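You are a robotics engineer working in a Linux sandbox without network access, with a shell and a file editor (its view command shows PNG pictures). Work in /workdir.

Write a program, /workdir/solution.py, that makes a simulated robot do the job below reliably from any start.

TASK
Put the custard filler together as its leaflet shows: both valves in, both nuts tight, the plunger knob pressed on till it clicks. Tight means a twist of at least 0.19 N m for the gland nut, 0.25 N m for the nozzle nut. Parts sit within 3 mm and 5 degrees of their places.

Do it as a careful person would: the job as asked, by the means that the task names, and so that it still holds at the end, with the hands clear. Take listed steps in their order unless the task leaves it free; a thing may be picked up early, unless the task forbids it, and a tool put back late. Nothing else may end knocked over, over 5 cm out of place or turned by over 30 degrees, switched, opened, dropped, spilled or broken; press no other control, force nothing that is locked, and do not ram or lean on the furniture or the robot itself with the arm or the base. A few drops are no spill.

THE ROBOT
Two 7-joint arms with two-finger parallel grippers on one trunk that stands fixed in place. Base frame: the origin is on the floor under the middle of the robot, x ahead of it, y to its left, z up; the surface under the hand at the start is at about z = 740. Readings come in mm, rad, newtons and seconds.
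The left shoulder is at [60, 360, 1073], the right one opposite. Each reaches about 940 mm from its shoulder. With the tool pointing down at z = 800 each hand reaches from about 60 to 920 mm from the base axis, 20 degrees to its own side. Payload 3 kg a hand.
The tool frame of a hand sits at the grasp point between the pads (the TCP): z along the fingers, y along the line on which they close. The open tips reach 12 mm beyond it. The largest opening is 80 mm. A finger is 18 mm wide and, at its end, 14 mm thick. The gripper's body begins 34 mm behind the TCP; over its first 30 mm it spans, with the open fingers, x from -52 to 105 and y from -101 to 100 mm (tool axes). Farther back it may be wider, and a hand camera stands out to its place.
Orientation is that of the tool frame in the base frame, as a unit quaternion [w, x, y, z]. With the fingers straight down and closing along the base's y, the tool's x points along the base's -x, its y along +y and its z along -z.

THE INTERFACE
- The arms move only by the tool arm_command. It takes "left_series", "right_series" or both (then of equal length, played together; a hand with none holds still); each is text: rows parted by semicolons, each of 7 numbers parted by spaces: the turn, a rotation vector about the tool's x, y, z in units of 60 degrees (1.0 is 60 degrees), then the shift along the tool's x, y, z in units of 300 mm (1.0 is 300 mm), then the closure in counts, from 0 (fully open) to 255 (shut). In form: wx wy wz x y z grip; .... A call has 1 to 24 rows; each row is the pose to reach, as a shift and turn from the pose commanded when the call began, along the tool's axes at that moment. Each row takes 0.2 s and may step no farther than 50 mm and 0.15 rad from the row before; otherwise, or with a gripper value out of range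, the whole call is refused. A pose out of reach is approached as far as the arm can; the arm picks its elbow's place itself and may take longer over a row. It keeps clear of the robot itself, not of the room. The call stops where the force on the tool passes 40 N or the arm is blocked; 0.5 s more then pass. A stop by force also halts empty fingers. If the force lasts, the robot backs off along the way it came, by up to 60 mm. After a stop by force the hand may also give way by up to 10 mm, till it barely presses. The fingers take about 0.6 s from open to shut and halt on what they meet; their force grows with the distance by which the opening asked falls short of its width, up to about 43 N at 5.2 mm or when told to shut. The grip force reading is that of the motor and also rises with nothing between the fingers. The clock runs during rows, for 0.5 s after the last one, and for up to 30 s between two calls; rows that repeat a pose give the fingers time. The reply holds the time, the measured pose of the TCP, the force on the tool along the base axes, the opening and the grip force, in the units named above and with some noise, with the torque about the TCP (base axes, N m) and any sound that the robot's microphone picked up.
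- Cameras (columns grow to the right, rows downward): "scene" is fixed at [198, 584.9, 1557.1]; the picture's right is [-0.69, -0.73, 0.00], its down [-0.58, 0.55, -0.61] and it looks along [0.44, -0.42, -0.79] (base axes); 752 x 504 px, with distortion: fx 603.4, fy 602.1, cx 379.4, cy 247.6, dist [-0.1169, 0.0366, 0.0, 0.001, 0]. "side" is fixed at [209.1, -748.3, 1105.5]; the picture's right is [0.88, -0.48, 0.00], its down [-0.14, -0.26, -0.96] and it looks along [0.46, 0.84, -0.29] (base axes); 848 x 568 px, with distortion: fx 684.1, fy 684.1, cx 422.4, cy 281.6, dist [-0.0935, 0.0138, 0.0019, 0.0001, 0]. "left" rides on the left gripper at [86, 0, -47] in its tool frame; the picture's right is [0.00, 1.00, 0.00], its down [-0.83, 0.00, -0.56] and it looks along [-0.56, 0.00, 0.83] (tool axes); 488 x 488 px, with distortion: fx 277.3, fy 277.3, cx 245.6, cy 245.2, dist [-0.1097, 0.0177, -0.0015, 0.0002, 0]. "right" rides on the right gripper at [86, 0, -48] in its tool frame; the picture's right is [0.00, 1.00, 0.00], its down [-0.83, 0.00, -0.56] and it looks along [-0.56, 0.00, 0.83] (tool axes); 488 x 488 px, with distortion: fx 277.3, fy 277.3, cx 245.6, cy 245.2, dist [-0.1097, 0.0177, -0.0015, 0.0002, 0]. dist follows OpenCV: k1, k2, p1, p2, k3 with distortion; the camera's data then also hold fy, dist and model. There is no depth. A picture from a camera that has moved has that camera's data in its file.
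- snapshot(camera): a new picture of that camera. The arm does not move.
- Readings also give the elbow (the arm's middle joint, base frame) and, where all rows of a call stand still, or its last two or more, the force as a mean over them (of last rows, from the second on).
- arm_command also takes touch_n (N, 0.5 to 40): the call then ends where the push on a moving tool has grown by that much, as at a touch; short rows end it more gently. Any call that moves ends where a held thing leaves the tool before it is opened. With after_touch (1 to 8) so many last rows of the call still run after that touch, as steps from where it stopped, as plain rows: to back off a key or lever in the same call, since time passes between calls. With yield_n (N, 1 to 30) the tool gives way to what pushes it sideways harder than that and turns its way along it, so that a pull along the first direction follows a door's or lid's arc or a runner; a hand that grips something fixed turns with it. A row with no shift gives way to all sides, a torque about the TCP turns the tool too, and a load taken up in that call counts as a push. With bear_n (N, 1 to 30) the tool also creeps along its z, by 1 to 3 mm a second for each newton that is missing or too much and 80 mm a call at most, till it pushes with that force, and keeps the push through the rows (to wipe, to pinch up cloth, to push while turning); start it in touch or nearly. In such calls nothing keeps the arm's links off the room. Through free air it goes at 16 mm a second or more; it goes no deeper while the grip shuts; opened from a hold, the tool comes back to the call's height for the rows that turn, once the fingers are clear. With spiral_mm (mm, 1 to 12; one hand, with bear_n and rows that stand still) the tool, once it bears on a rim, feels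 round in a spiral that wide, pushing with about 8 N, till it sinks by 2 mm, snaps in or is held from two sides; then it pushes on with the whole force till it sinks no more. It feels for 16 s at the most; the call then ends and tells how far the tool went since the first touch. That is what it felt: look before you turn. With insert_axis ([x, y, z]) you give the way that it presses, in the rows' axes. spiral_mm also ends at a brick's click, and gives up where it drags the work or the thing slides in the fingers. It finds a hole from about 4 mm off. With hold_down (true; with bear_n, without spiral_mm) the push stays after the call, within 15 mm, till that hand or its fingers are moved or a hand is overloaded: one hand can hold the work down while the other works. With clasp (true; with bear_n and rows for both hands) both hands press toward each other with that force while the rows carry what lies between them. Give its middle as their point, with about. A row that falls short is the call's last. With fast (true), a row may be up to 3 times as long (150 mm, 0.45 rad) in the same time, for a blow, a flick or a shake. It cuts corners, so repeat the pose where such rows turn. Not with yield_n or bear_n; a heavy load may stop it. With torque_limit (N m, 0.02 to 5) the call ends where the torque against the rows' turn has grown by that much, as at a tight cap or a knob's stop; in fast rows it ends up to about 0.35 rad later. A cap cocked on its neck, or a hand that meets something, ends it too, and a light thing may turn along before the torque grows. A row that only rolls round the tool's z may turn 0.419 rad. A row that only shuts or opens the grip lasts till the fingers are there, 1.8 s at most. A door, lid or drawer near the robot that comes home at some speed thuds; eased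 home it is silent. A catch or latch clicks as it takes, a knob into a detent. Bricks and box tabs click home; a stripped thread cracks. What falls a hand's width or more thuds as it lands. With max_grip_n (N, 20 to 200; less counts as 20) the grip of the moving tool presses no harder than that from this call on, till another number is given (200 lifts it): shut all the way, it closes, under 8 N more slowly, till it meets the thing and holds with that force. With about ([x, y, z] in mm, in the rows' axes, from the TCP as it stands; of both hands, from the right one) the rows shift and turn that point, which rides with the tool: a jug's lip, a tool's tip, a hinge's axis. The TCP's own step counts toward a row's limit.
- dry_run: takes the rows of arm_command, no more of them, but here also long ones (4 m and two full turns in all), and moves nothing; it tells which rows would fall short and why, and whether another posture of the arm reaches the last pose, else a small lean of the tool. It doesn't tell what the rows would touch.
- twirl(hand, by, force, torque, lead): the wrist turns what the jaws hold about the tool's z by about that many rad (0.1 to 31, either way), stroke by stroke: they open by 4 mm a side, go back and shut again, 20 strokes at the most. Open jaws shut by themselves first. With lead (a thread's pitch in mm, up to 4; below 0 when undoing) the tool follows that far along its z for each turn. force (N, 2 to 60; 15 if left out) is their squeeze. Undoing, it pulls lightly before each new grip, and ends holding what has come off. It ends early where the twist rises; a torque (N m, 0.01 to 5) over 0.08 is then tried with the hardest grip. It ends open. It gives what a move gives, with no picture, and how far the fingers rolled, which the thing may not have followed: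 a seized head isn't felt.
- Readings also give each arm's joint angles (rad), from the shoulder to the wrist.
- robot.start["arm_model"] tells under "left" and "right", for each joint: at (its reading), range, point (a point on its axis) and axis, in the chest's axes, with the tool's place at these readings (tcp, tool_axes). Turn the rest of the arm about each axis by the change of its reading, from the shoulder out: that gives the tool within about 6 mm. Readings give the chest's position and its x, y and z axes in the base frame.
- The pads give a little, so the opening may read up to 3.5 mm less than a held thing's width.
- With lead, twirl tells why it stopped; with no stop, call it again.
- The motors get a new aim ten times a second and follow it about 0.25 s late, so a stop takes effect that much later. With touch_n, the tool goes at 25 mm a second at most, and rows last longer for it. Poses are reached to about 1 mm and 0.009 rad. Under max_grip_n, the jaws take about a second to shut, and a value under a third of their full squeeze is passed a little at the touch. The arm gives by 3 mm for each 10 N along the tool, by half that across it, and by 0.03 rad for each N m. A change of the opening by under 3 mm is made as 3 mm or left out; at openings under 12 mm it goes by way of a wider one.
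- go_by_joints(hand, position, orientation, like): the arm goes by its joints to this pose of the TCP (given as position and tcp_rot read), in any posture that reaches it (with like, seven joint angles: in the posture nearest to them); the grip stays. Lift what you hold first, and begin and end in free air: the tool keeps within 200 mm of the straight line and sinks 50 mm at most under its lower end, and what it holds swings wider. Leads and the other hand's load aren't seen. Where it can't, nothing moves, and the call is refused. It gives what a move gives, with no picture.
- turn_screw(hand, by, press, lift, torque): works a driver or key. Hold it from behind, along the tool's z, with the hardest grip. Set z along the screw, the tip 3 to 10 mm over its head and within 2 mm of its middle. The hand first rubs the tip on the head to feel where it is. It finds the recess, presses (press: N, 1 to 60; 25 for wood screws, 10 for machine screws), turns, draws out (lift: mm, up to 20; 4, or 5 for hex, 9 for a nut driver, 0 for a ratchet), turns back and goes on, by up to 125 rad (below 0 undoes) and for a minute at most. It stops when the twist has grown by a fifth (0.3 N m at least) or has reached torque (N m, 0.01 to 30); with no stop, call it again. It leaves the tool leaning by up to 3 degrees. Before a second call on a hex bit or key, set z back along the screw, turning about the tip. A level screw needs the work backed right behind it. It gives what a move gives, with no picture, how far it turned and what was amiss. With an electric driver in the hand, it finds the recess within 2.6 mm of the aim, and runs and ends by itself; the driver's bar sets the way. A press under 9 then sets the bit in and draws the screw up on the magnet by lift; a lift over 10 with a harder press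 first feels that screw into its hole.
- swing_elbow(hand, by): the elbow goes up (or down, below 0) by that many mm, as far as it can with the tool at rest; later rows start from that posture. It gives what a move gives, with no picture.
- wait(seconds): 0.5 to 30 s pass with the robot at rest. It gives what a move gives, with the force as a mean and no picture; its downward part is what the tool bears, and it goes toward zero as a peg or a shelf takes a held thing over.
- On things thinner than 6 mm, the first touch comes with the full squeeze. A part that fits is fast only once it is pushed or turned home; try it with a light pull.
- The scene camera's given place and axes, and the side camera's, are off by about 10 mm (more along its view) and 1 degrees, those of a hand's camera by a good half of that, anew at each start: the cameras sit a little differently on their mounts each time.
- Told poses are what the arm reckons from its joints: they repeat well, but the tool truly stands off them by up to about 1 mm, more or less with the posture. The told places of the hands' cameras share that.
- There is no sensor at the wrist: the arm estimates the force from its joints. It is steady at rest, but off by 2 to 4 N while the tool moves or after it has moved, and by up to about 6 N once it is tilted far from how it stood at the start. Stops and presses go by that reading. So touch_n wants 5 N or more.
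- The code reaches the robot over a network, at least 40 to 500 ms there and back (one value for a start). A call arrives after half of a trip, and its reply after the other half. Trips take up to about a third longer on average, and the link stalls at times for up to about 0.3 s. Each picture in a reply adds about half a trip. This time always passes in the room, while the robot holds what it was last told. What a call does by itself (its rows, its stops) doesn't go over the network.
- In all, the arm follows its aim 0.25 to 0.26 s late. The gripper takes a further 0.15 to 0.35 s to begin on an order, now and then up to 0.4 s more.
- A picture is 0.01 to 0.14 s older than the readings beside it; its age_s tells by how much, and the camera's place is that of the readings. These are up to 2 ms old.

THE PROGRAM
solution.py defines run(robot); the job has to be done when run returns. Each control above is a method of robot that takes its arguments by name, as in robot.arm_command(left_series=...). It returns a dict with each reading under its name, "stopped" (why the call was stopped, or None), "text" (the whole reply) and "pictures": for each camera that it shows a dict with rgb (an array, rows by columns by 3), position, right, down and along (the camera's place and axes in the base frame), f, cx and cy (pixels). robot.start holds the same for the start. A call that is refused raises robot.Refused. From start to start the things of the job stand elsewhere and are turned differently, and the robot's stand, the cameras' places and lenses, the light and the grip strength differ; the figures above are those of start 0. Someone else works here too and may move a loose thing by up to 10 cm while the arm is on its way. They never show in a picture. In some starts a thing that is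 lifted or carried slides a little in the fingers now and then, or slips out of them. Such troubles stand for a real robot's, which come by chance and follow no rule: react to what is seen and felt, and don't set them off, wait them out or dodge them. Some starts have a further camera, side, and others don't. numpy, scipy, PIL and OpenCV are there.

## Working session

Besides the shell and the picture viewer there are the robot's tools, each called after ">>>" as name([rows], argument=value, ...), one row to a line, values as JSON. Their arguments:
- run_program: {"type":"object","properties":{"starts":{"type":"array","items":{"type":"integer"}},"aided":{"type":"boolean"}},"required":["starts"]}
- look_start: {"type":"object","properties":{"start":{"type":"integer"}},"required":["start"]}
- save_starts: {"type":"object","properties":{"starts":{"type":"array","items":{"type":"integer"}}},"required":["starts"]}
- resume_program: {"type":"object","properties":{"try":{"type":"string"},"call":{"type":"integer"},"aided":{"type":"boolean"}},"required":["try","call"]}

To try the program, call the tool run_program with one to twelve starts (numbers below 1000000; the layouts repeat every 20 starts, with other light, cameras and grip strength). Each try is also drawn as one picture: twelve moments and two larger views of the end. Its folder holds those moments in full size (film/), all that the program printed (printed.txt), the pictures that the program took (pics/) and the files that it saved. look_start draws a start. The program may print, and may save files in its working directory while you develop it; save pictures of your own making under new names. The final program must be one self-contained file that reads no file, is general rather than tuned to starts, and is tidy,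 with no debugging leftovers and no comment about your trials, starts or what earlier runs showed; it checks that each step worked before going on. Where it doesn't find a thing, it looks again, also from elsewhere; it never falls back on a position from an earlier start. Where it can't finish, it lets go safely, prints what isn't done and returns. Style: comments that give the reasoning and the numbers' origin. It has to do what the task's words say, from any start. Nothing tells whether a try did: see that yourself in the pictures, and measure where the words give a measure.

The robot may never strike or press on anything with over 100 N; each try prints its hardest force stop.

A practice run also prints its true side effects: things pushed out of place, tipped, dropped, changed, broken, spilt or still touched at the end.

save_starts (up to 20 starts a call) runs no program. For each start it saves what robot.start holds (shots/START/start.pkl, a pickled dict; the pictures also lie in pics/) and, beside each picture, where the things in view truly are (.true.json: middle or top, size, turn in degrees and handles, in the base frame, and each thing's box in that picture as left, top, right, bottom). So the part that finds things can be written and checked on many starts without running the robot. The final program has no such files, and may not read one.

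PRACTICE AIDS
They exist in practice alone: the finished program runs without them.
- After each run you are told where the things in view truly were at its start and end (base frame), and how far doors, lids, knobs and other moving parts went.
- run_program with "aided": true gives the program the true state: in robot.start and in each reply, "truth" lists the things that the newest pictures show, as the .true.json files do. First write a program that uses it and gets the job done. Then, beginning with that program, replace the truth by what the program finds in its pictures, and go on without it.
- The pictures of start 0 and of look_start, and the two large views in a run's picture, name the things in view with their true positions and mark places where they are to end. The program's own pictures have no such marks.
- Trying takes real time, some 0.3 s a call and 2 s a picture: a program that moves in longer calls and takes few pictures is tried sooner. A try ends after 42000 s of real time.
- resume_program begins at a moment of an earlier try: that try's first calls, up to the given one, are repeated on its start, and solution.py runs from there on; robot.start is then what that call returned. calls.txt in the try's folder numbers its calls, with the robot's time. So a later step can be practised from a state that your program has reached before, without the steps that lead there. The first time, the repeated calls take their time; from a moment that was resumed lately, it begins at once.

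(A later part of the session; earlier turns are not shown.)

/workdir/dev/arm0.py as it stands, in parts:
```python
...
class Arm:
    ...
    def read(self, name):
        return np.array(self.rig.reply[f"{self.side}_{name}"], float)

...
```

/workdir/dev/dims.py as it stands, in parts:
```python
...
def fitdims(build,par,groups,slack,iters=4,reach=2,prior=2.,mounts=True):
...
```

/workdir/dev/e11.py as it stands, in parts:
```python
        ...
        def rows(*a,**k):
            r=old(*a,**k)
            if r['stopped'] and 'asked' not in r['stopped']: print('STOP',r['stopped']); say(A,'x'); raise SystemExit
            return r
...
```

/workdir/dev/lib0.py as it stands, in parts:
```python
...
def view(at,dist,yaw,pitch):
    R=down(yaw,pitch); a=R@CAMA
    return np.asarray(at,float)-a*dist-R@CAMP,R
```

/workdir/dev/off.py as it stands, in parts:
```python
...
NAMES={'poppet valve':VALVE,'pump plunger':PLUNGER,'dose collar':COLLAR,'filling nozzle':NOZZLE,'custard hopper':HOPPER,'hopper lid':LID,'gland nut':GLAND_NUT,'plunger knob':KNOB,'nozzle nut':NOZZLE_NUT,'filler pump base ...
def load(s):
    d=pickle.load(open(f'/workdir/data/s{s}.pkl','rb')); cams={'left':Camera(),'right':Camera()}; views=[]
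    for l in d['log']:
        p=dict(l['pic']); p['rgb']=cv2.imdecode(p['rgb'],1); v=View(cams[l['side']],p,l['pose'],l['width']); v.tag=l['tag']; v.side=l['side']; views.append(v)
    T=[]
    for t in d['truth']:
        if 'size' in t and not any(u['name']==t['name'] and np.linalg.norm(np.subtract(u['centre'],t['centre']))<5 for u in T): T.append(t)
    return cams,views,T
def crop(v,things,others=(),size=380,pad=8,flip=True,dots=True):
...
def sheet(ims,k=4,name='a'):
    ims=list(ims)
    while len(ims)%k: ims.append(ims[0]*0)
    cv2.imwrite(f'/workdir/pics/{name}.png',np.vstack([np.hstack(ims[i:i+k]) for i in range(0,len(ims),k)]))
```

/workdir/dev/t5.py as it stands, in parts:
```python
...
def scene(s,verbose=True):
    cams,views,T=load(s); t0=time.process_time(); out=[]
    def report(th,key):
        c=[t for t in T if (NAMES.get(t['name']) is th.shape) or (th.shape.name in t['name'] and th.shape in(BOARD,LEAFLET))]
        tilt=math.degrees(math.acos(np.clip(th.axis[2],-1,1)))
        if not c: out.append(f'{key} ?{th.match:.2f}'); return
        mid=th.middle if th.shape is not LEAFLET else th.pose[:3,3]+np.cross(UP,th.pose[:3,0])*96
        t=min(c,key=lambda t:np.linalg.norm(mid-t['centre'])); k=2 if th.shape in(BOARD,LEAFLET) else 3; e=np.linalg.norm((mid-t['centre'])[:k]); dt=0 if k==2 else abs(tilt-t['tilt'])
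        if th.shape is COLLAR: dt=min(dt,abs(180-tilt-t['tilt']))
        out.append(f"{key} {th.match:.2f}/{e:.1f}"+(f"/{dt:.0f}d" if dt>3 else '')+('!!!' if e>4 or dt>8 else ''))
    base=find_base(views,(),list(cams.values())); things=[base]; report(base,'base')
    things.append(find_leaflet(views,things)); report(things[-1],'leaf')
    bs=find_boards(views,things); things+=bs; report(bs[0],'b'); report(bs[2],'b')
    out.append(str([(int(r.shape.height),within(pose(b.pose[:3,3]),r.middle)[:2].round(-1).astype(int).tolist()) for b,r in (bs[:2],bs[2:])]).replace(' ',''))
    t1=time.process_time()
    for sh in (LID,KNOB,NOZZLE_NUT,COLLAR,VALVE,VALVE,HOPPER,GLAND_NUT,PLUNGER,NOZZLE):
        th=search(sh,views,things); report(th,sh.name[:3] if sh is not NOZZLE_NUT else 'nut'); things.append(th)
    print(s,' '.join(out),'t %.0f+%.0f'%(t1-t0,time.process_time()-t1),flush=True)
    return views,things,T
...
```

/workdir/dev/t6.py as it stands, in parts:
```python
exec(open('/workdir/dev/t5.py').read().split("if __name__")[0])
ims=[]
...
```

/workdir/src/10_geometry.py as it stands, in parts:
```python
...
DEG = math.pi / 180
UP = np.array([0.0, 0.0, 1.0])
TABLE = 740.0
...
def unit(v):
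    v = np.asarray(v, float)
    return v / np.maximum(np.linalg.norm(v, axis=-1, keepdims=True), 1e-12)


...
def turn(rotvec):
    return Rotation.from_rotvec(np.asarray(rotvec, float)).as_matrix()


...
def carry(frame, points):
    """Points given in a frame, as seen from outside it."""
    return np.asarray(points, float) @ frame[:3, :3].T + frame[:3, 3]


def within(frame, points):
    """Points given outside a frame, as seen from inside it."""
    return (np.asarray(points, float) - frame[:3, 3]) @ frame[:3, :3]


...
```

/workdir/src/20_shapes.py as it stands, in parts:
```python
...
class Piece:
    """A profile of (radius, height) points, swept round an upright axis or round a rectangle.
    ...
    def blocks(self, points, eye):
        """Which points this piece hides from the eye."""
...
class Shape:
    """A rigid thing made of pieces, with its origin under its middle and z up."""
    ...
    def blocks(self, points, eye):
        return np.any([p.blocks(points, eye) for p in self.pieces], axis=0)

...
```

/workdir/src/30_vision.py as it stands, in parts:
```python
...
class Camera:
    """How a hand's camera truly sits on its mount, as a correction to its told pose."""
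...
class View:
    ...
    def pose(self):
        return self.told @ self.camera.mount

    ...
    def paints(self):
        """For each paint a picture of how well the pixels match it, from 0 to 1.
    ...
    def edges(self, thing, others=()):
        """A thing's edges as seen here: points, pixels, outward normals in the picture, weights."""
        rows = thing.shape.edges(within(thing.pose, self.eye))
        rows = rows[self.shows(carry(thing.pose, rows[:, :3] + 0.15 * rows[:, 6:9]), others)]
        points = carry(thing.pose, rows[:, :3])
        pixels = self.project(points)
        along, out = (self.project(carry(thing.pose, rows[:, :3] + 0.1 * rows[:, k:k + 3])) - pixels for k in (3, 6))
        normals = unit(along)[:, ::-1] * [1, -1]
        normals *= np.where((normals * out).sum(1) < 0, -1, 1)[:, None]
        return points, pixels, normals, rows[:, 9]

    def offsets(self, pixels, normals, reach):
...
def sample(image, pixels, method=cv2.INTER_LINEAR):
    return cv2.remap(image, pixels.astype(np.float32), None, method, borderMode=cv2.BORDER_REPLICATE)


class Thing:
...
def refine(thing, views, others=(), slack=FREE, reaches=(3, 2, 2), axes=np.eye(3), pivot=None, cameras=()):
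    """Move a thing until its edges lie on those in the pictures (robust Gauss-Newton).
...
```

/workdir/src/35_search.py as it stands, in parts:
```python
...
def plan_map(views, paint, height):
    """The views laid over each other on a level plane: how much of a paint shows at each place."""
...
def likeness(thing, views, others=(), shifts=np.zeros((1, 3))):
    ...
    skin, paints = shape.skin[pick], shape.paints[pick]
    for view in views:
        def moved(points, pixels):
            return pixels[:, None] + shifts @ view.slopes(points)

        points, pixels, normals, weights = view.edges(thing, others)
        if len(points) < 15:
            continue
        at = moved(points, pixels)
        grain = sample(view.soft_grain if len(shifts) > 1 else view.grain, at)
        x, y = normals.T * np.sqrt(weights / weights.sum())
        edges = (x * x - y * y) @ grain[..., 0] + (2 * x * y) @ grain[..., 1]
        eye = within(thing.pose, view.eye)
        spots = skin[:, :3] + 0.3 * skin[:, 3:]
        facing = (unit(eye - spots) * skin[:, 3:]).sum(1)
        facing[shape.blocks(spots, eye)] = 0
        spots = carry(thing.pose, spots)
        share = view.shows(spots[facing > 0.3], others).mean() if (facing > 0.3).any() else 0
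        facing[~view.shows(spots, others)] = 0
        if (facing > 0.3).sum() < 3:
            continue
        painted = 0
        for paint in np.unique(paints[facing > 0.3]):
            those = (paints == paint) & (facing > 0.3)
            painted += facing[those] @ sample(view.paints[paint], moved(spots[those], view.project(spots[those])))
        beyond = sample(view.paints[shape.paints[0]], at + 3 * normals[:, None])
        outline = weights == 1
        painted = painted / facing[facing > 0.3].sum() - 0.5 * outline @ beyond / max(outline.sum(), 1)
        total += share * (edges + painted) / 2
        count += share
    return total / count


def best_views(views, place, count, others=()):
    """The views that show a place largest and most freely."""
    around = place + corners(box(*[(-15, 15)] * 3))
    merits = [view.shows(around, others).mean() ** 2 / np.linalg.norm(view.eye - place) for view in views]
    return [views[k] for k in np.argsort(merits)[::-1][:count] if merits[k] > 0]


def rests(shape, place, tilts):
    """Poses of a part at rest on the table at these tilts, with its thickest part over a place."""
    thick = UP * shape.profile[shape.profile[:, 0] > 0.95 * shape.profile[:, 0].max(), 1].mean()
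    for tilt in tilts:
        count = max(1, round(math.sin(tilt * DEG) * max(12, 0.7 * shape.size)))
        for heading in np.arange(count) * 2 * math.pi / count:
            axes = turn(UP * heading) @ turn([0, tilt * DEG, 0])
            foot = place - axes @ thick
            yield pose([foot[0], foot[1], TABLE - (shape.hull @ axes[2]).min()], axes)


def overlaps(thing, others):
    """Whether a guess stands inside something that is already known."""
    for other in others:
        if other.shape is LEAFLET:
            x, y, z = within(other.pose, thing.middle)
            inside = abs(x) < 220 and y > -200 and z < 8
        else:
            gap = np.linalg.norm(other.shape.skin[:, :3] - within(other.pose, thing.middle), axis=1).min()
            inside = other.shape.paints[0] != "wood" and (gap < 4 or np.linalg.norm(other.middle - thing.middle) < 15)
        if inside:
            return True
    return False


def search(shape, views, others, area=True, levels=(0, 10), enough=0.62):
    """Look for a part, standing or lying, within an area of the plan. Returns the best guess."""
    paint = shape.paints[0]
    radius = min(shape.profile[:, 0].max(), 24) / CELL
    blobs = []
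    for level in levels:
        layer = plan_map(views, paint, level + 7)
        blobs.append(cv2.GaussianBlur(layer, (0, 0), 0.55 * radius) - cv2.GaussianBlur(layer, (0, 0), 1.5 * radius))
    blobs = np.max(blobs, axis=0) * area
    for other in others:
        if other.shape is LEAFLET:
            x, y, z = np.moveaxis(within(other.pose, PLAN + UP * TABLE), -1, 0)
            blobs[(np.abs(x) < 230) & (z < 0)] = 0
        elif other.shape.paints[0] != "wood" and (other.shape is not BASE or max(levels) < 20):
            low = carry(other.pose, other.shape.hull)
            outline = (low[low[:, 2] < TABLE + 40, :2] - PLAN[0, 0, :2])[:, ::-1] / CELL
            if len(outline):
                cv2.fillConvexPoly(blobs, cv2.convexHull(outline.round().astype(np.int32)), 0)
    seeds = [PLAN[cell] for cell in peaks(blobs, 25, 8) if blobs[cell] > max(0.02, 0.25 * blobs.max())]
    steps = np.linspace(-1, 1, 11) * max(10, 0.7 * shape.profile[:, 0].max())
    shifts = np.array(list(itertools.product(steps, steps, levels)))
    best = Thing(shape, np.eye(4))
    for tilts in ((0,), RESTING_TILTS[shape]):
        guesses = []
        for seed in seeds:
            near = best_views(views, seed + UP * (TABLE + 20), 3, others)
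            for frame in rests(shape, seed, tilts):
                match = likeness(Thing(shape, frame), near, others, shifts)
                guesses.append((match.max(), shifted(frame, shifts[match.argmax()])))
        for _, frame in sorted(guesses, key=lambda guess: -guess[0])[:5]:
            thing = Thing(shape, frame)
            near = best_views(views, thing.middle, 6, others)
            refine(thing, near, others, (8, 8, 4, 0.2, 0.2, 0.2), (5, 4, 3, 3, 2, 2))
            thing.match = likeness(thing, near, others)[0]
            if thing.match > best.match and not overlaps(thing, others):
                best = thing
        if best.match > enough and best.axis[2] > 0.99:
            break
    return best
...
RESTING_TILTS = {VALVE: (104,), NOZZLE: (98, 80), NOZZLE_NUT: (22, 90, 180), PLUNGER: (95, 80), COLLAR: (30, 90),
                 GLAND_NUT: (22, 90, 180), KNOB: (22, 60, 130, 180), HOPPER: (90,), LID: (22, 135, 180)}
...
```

View /workdir/pics/a.png

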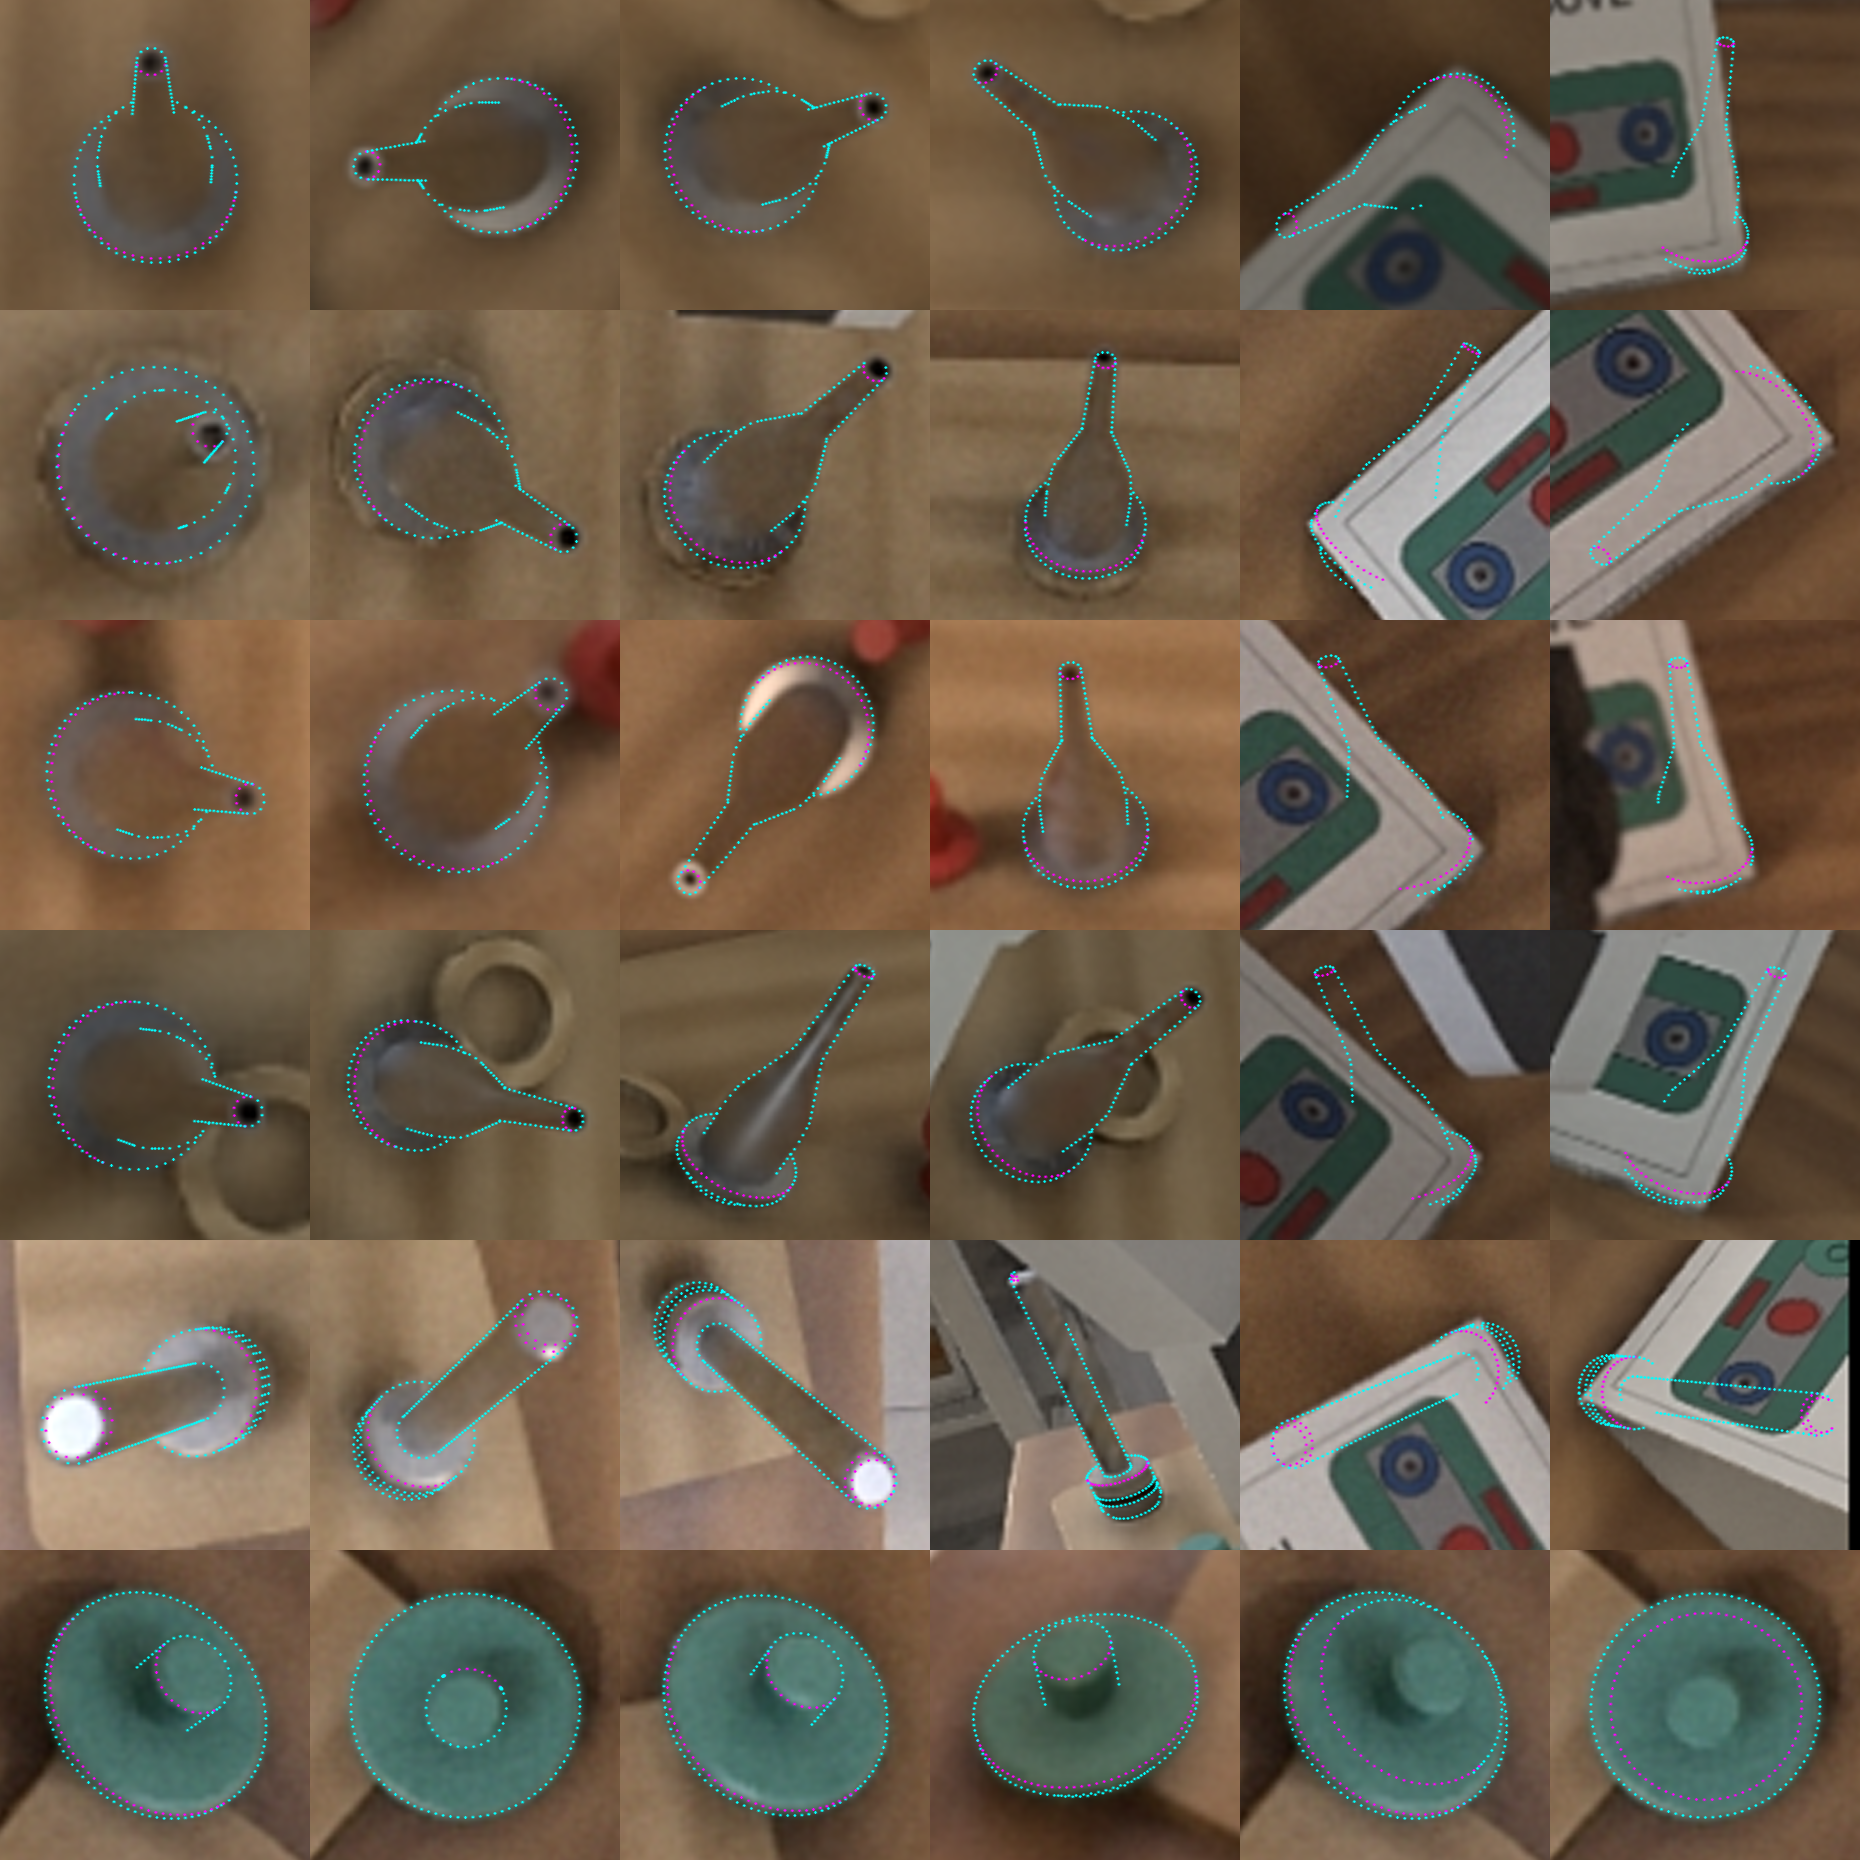

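```bash
cd /workdir; python - <<'E'
s=open('src/30_vision.py').read()
s=s.replace('''        return points, pixels, normals, rows[:, 9]
''','''        length = np.linalg.norm(along, axis=1) * 10 * np.linalg.norm(points - self.eye, axis=1) / self.focal[0]
        return points, pixels, normals, rows[:, 9] * np.minimum(length, 1)
''')
open('src/30_vision.py','w').write(s)
s=open('src/35_search.py').read()
a=s.index('        at = moved(points, pixels)'); b=s.index('        spots = skin[:, :3]')
s=s[:a]+'''        eye, local = within(thing.pose, view.eye), within(thing.pose, points)
        # An edge is part of the outline if the line of sight just outside it never meets the thing.
        slopes = view.slopes(points)
        outside = local + 0.5 * unit((slopes * normals[:, None]).sum(2)) @ thing.pose[:3, :3]
        outline = weights * ~(shape.blocks(outside, eye) | shape.blocks(outside, 2 * outside - eye))
        length = max(outline.sum(), 0.3 * weights.sum())
        at = moved(points, pixels)
        grain = sample(view.soft_grain if len(shifts) > 1 else view.grain, at)
        x, y = normals.T
        support = (x * x - y * y)[:, None] * grain[..., 0] + (2 * x * y)[:, None] * grain[..., 1]
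        edges = 0.3 + (weights + outline) @ (support - 0.3) / (1.5 * length + 0.5 * weights.sum())
'''+s[b:]
s=s.replace('''        outline = weights == 1
        painted = painted / facing[facing > 0.3].sum() - 0.5 * outline @ beyond / max(outline.sum(), 1)
''','''        painted = painted / facing[facing > 0.3].sum() - 0.5 * outline @ beyond / length
''')
s=s.replace('''            x, y, z = within(other.pose, thing.middle)
            inside = abs(x) < 220 and y > -200 and z < 8
''','''            x, y, z = within(other.pose, carry(thing.pose, thing.shape.hull)).T
            inside = ((np.abs(x) < 212) & (z < -1)).mean() > 0.03
''')
s=s.replace("blobs[(np.abs(x) < 230) & (z < 0)] = 0","blobs[(np.abs(x) < 235) & (z < 8)] = 0")
s=s.replace('''    paint = shape.paints[0]
    radius''','''    paint = "bore" if shape is HOPPER else shape.paints[0]  # from above, the hopper shows its dark inside
    radius''')
s=s.replace('''        for _, frame in sorted(guesses, key=lambda guess: -guess[0])[:5]:
''','''        for _, frame in sorted(guesses, key=lambda guess: -guess[0])[:3]:
''').replace("for tilts in ((0,), RESTING_TILTS[shape]):","for tilt in (0, *RESTING_TILTS[shape]):").replace("rests(shape, seed, tilts)","rests(shape, seed, tilt)")
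a=s.index('def rests'); b=s.index('def overlaps')
s=s[:a]+'''def rests(shape, place, tilt):
    """Poses of a part at rest on the table at one tilt, with its thickest part over a place."""
    thick = UP * shape.profile[shape.profile[:, 0] > 0.95 * shape.profile[:, 0].max(), 1].mean()
    count = max(1, round(math.sin(tilt * DEG) * max(12, 0.7 * shape.size)))
    for heading in np.arange(count) * 2 * math.pi / count:
        axes = turn(UP * heading) @ turn([0, tilt * DEG, 0])
        foot = place - axes @ thick
        yield pose([foot[0], foot[1], TABLE - (shape.hull @ axes[2]).min()], axes)


'''+s[b:]
s+='''

def find_table(views):
    """The cells of the plan that lie on the table: the outline round the largest patch of wood."""
    wood = cv2.morphologyEx((plan_map(views, "wood", 0) > 0.6).astype(np.uint8), cv2.MORPH_OPEN, np.ones((5, 5)))
    outlines = cv2.findContours(cv2.dilate(wood, np.ones((9, 9))), cv2.RETR_EXTERNAL, cv2.CHAIN_APPROX_SIMPLE)[0]
    table = cv2.fillConvexPoly(np.zeros_like(wood), cv2.convexHull(max(outlines, key=cv2.contourArea)), 1)
    return table
'''
open('src/35_search.py','w').write(s)
s=open('dev/t5.py').read()
s=s.replace("th=search(sh,views,things)","th=search(sh,views,things,table)").replace("    t1=time","    table=find_table(views)\n    t1=time")
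s=s.replace("    out.append(str([","    0 and out.append(str([").replace("; report(bs[0],'b'); report(bs[2],'b')","")
open('dev/t5.py','w').write(s)
E
cat > dev/t7.py <<'E'
exec(open('/workdir/dev/dims.py').read())
log,T2=pickle.load(open('/workdir/runs/003_start2/close.pkl','rb')); M,cen,_,_=pickle.load(open('/workdir/dev/shape.pkl','rb'))
cams={'left':Camera(),'right':Camera()}
for k in cams: cams[k].mount=pose(M[k][3:],turn(M[k][:3]))
CV=[View(cams[l[2]],l[6],pose(l[3],l[4]),80) for l in log]
b=Thing(BASE,pose(cen['barrel'],turn(UP*160*DEG))); refine(b,CV[:16],slack=(20,20,.1,.002,.002,1),reaches=(6,4,3,2),cameras=[cams['left']])
cal=pickle.load(open('/workdir/data/cal.pkl','rb')); D={}
for s in range(100,120):
    c,views,T=load(s)
    for cc,m in zip(c.values(),cal[s][0]): cc.mount=m
    D[s]=(views,T,cal[s][1][2,3]-740)
def groups(sh,key,idx):
    G=[]
    for s,(views,T,dz) in D.items():
        al=[(t,Thing(NAMES[t['name']],pose(t['centre'][:2]+[t['foot_top_z'][0]+dz],turn(UP*t['yaw']*DEG)))) for t in T if t['name'] in NAMES and t['tilt']==0]
        for t,th in al:
            if th.shape is sh:
                o=[x for _,x in al if x is not th]; G.append(dict(thing=th,views=best_views(views,th.middle,7,o),others=o,z=th.pose[2,3]))
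    if idx:
      for rep in range(3): G.append(dict(thing=Thing(sh,pose(cen[key])),views=[CV[i] for i in idx],z=cen[key][2]))
    return G
def go(sh,key,idx,build,par):
    G=groups(sh,key,idx); fitdims(build,par,G,(20,20,.05,.002,.002,1),iters=4,mounts=False,prior=1.)
    return [crop(v,[G[-1]['thing']],size=310) for v in G[-1]['views'][::3]][:2]
ims=[]
S=lambda *a: Shape('x',Piece(*a))
ims+=go(VALVE,'valve',[16,17,18,19],lambda p:S((0,0,'red'),(9.9,0),(p['r1'],p['z1']),(p['r1'],p['z2']),(p['rs'],p['z3']),(p['rs'],p['h']-1),(p['rs']-1,p['h']),(0,p['h'])),dict(r1=12.35,z1=3.3,z2=7,z3=9,rs=5.8,h=34))
ims+=go(NOZZLE,'nozzle',[28,29,30,31],lambda p:S((0,0,'steel'),(12,0),(12,p['z1']),(p['rf'],p['z1']),(p['rf'],p['z2']),(p['rb'],p['z2']),(p['rb'],p['z3']),(p['r4'],32),(p['r5'],p['z5']),(p['rt'],p['h']),(p['ri'],p['h'],'black'),(0,p['h'])),dict(z1=6.5,rf=17.4,z2=9.5,rb=11.8,z3=22,r4=10,r5=4.2,z5=49,rt=2.9,h=78,ri=1.8))
ims+=go(PLUNGER,'plunger',[20,21,22,23],lambda p:S((0,0,'white'),(11,0),(p['r'],2.5),(p['r'],p['za'],'black'),(p['r'],p['zb'],'white'),(p['r'],p['z2']),(p['rs'],p['z2'],'steel'),(p['rs'],p['h']-.8),(p['rs']-.8,p['h']),(0,p['h'])),dict(r=12.9,za=7,zb=10,z2=17,rs=5.9,h=100))
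nut=lambda c:lambda p:S((p['ri'],14,c),(19,14),(19,0),(p['ro'],0),(p['ro'],p['h']),(p['ri'],p['h']),(p['ri'],14),(p['ri']+.5,14))
ims+=go(GLAND_NUT,'gland',[40,41,42,43],nut('black'),dict(ro=23.3,ri=6.5,h=17))
ims+=go(NOZZLE_NUT,'nut',[48,49,50,51],nut('blue'),dict(ro=23.3,ri=12.4,h=17))
ims+=go(COLLAR,'',[],lambda p:S((p['ri'],7.5,'yellow'),(p['ri'],0),(p['ro'],0),(p['ro'],p['h']),(p['ri'],p['h']),(p['ri'],7.5)),dict(ro=12.3,ri=6.8,h=15))
ims+=go(KNOB,'knob',[44,45,46,47],lambda p:S((0,0,'red'),(p['rh'],0),(p['rh'],13),(p['r2'],16.5),(p['ro'],21),(p['ro'],25),(p['r5'],29),(p['r6'],32),(0,33)),dict(rh=11,r2=20,ro=21.6,r5=19.8,r6=14))
ims+=go(HOPPER,'hopper',[32,33,34,35],lambda p:S((0,0,'white'),(p['r0'],0),(p['r0'],p['z1']),(p['ro'],p['z2']),(p['ro'],p['h']),(p['ri'],p['h'],'bore'),(p['ri'],35),(0,30)),dict(r0=23.3,z1=17.7,z2=34.8,ro=29,h=132,ri=26.3))
ims+=go(LID,'lid',[36,37,38,39],lambda p:S((0,0,'green'),(p['r0'],0),(p['r0'],p['z1']),(p['ro'],p['z1']),(p['ro'],p['z2']),(p['ro']-1.5,p['z2']+.8),(p['rk'],p['z2']+.8),(p['rk'],p['h']-1),(p['rk']-1,p['h']),(0,p['h'])),dict(r0=24.5,z1=7,ro=29.3,z2=10.3,rk=9.8,h=29))
sheet(ims,6)
E
export OPENBLAS_NUM_THREADS=1; python dev/t7.py | grep '^x'
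```

```text
x {'r1': 12.35, 'z1': 2.48, 'z2': 6.78, 'z3': 9.0, 'rs': 5.75, 'h': 33.76}
x {'z1': 8.9, 'rf': 17.53, 'z2': 9.16, 'rb': 11.73, 'z3': 25.18, 'r4': 9.94, 'r5': 4.27, 'z5': 48.12, 'rt': 1.9, 'h': 77.82, 'ri': 1.5}
x {'r': 12.91, 'za': 8.19, 'zb': 11.91, 'z2': 18.31, 'rs': 5.74, 'h': 99.86}
x {'ro': 23.08, 'ri': 5.89, 'h': 16.96}
x {'ro': 23.18, 'ri': 12.2, 'h': 16.63}
x {'ro': 12.3, 'ri': 6.4, 'h': 14.89}
x {'rh': 11.14, 'r2': 20.06, 'ro': 21.55, 'r5': 20.17, 'r6': 13.42}
x {'r0': 23.4, 'z1': 18.92, 'z2': 32.82, 'ro': 28.9, 'h': 132.08, 'ri': 26.03}
x {'r0': 22.97, 'z1': 8.01, 'ro': 29.45, 'z2': 9.89, 'rk': 9.64, 'h': 28.34}
```

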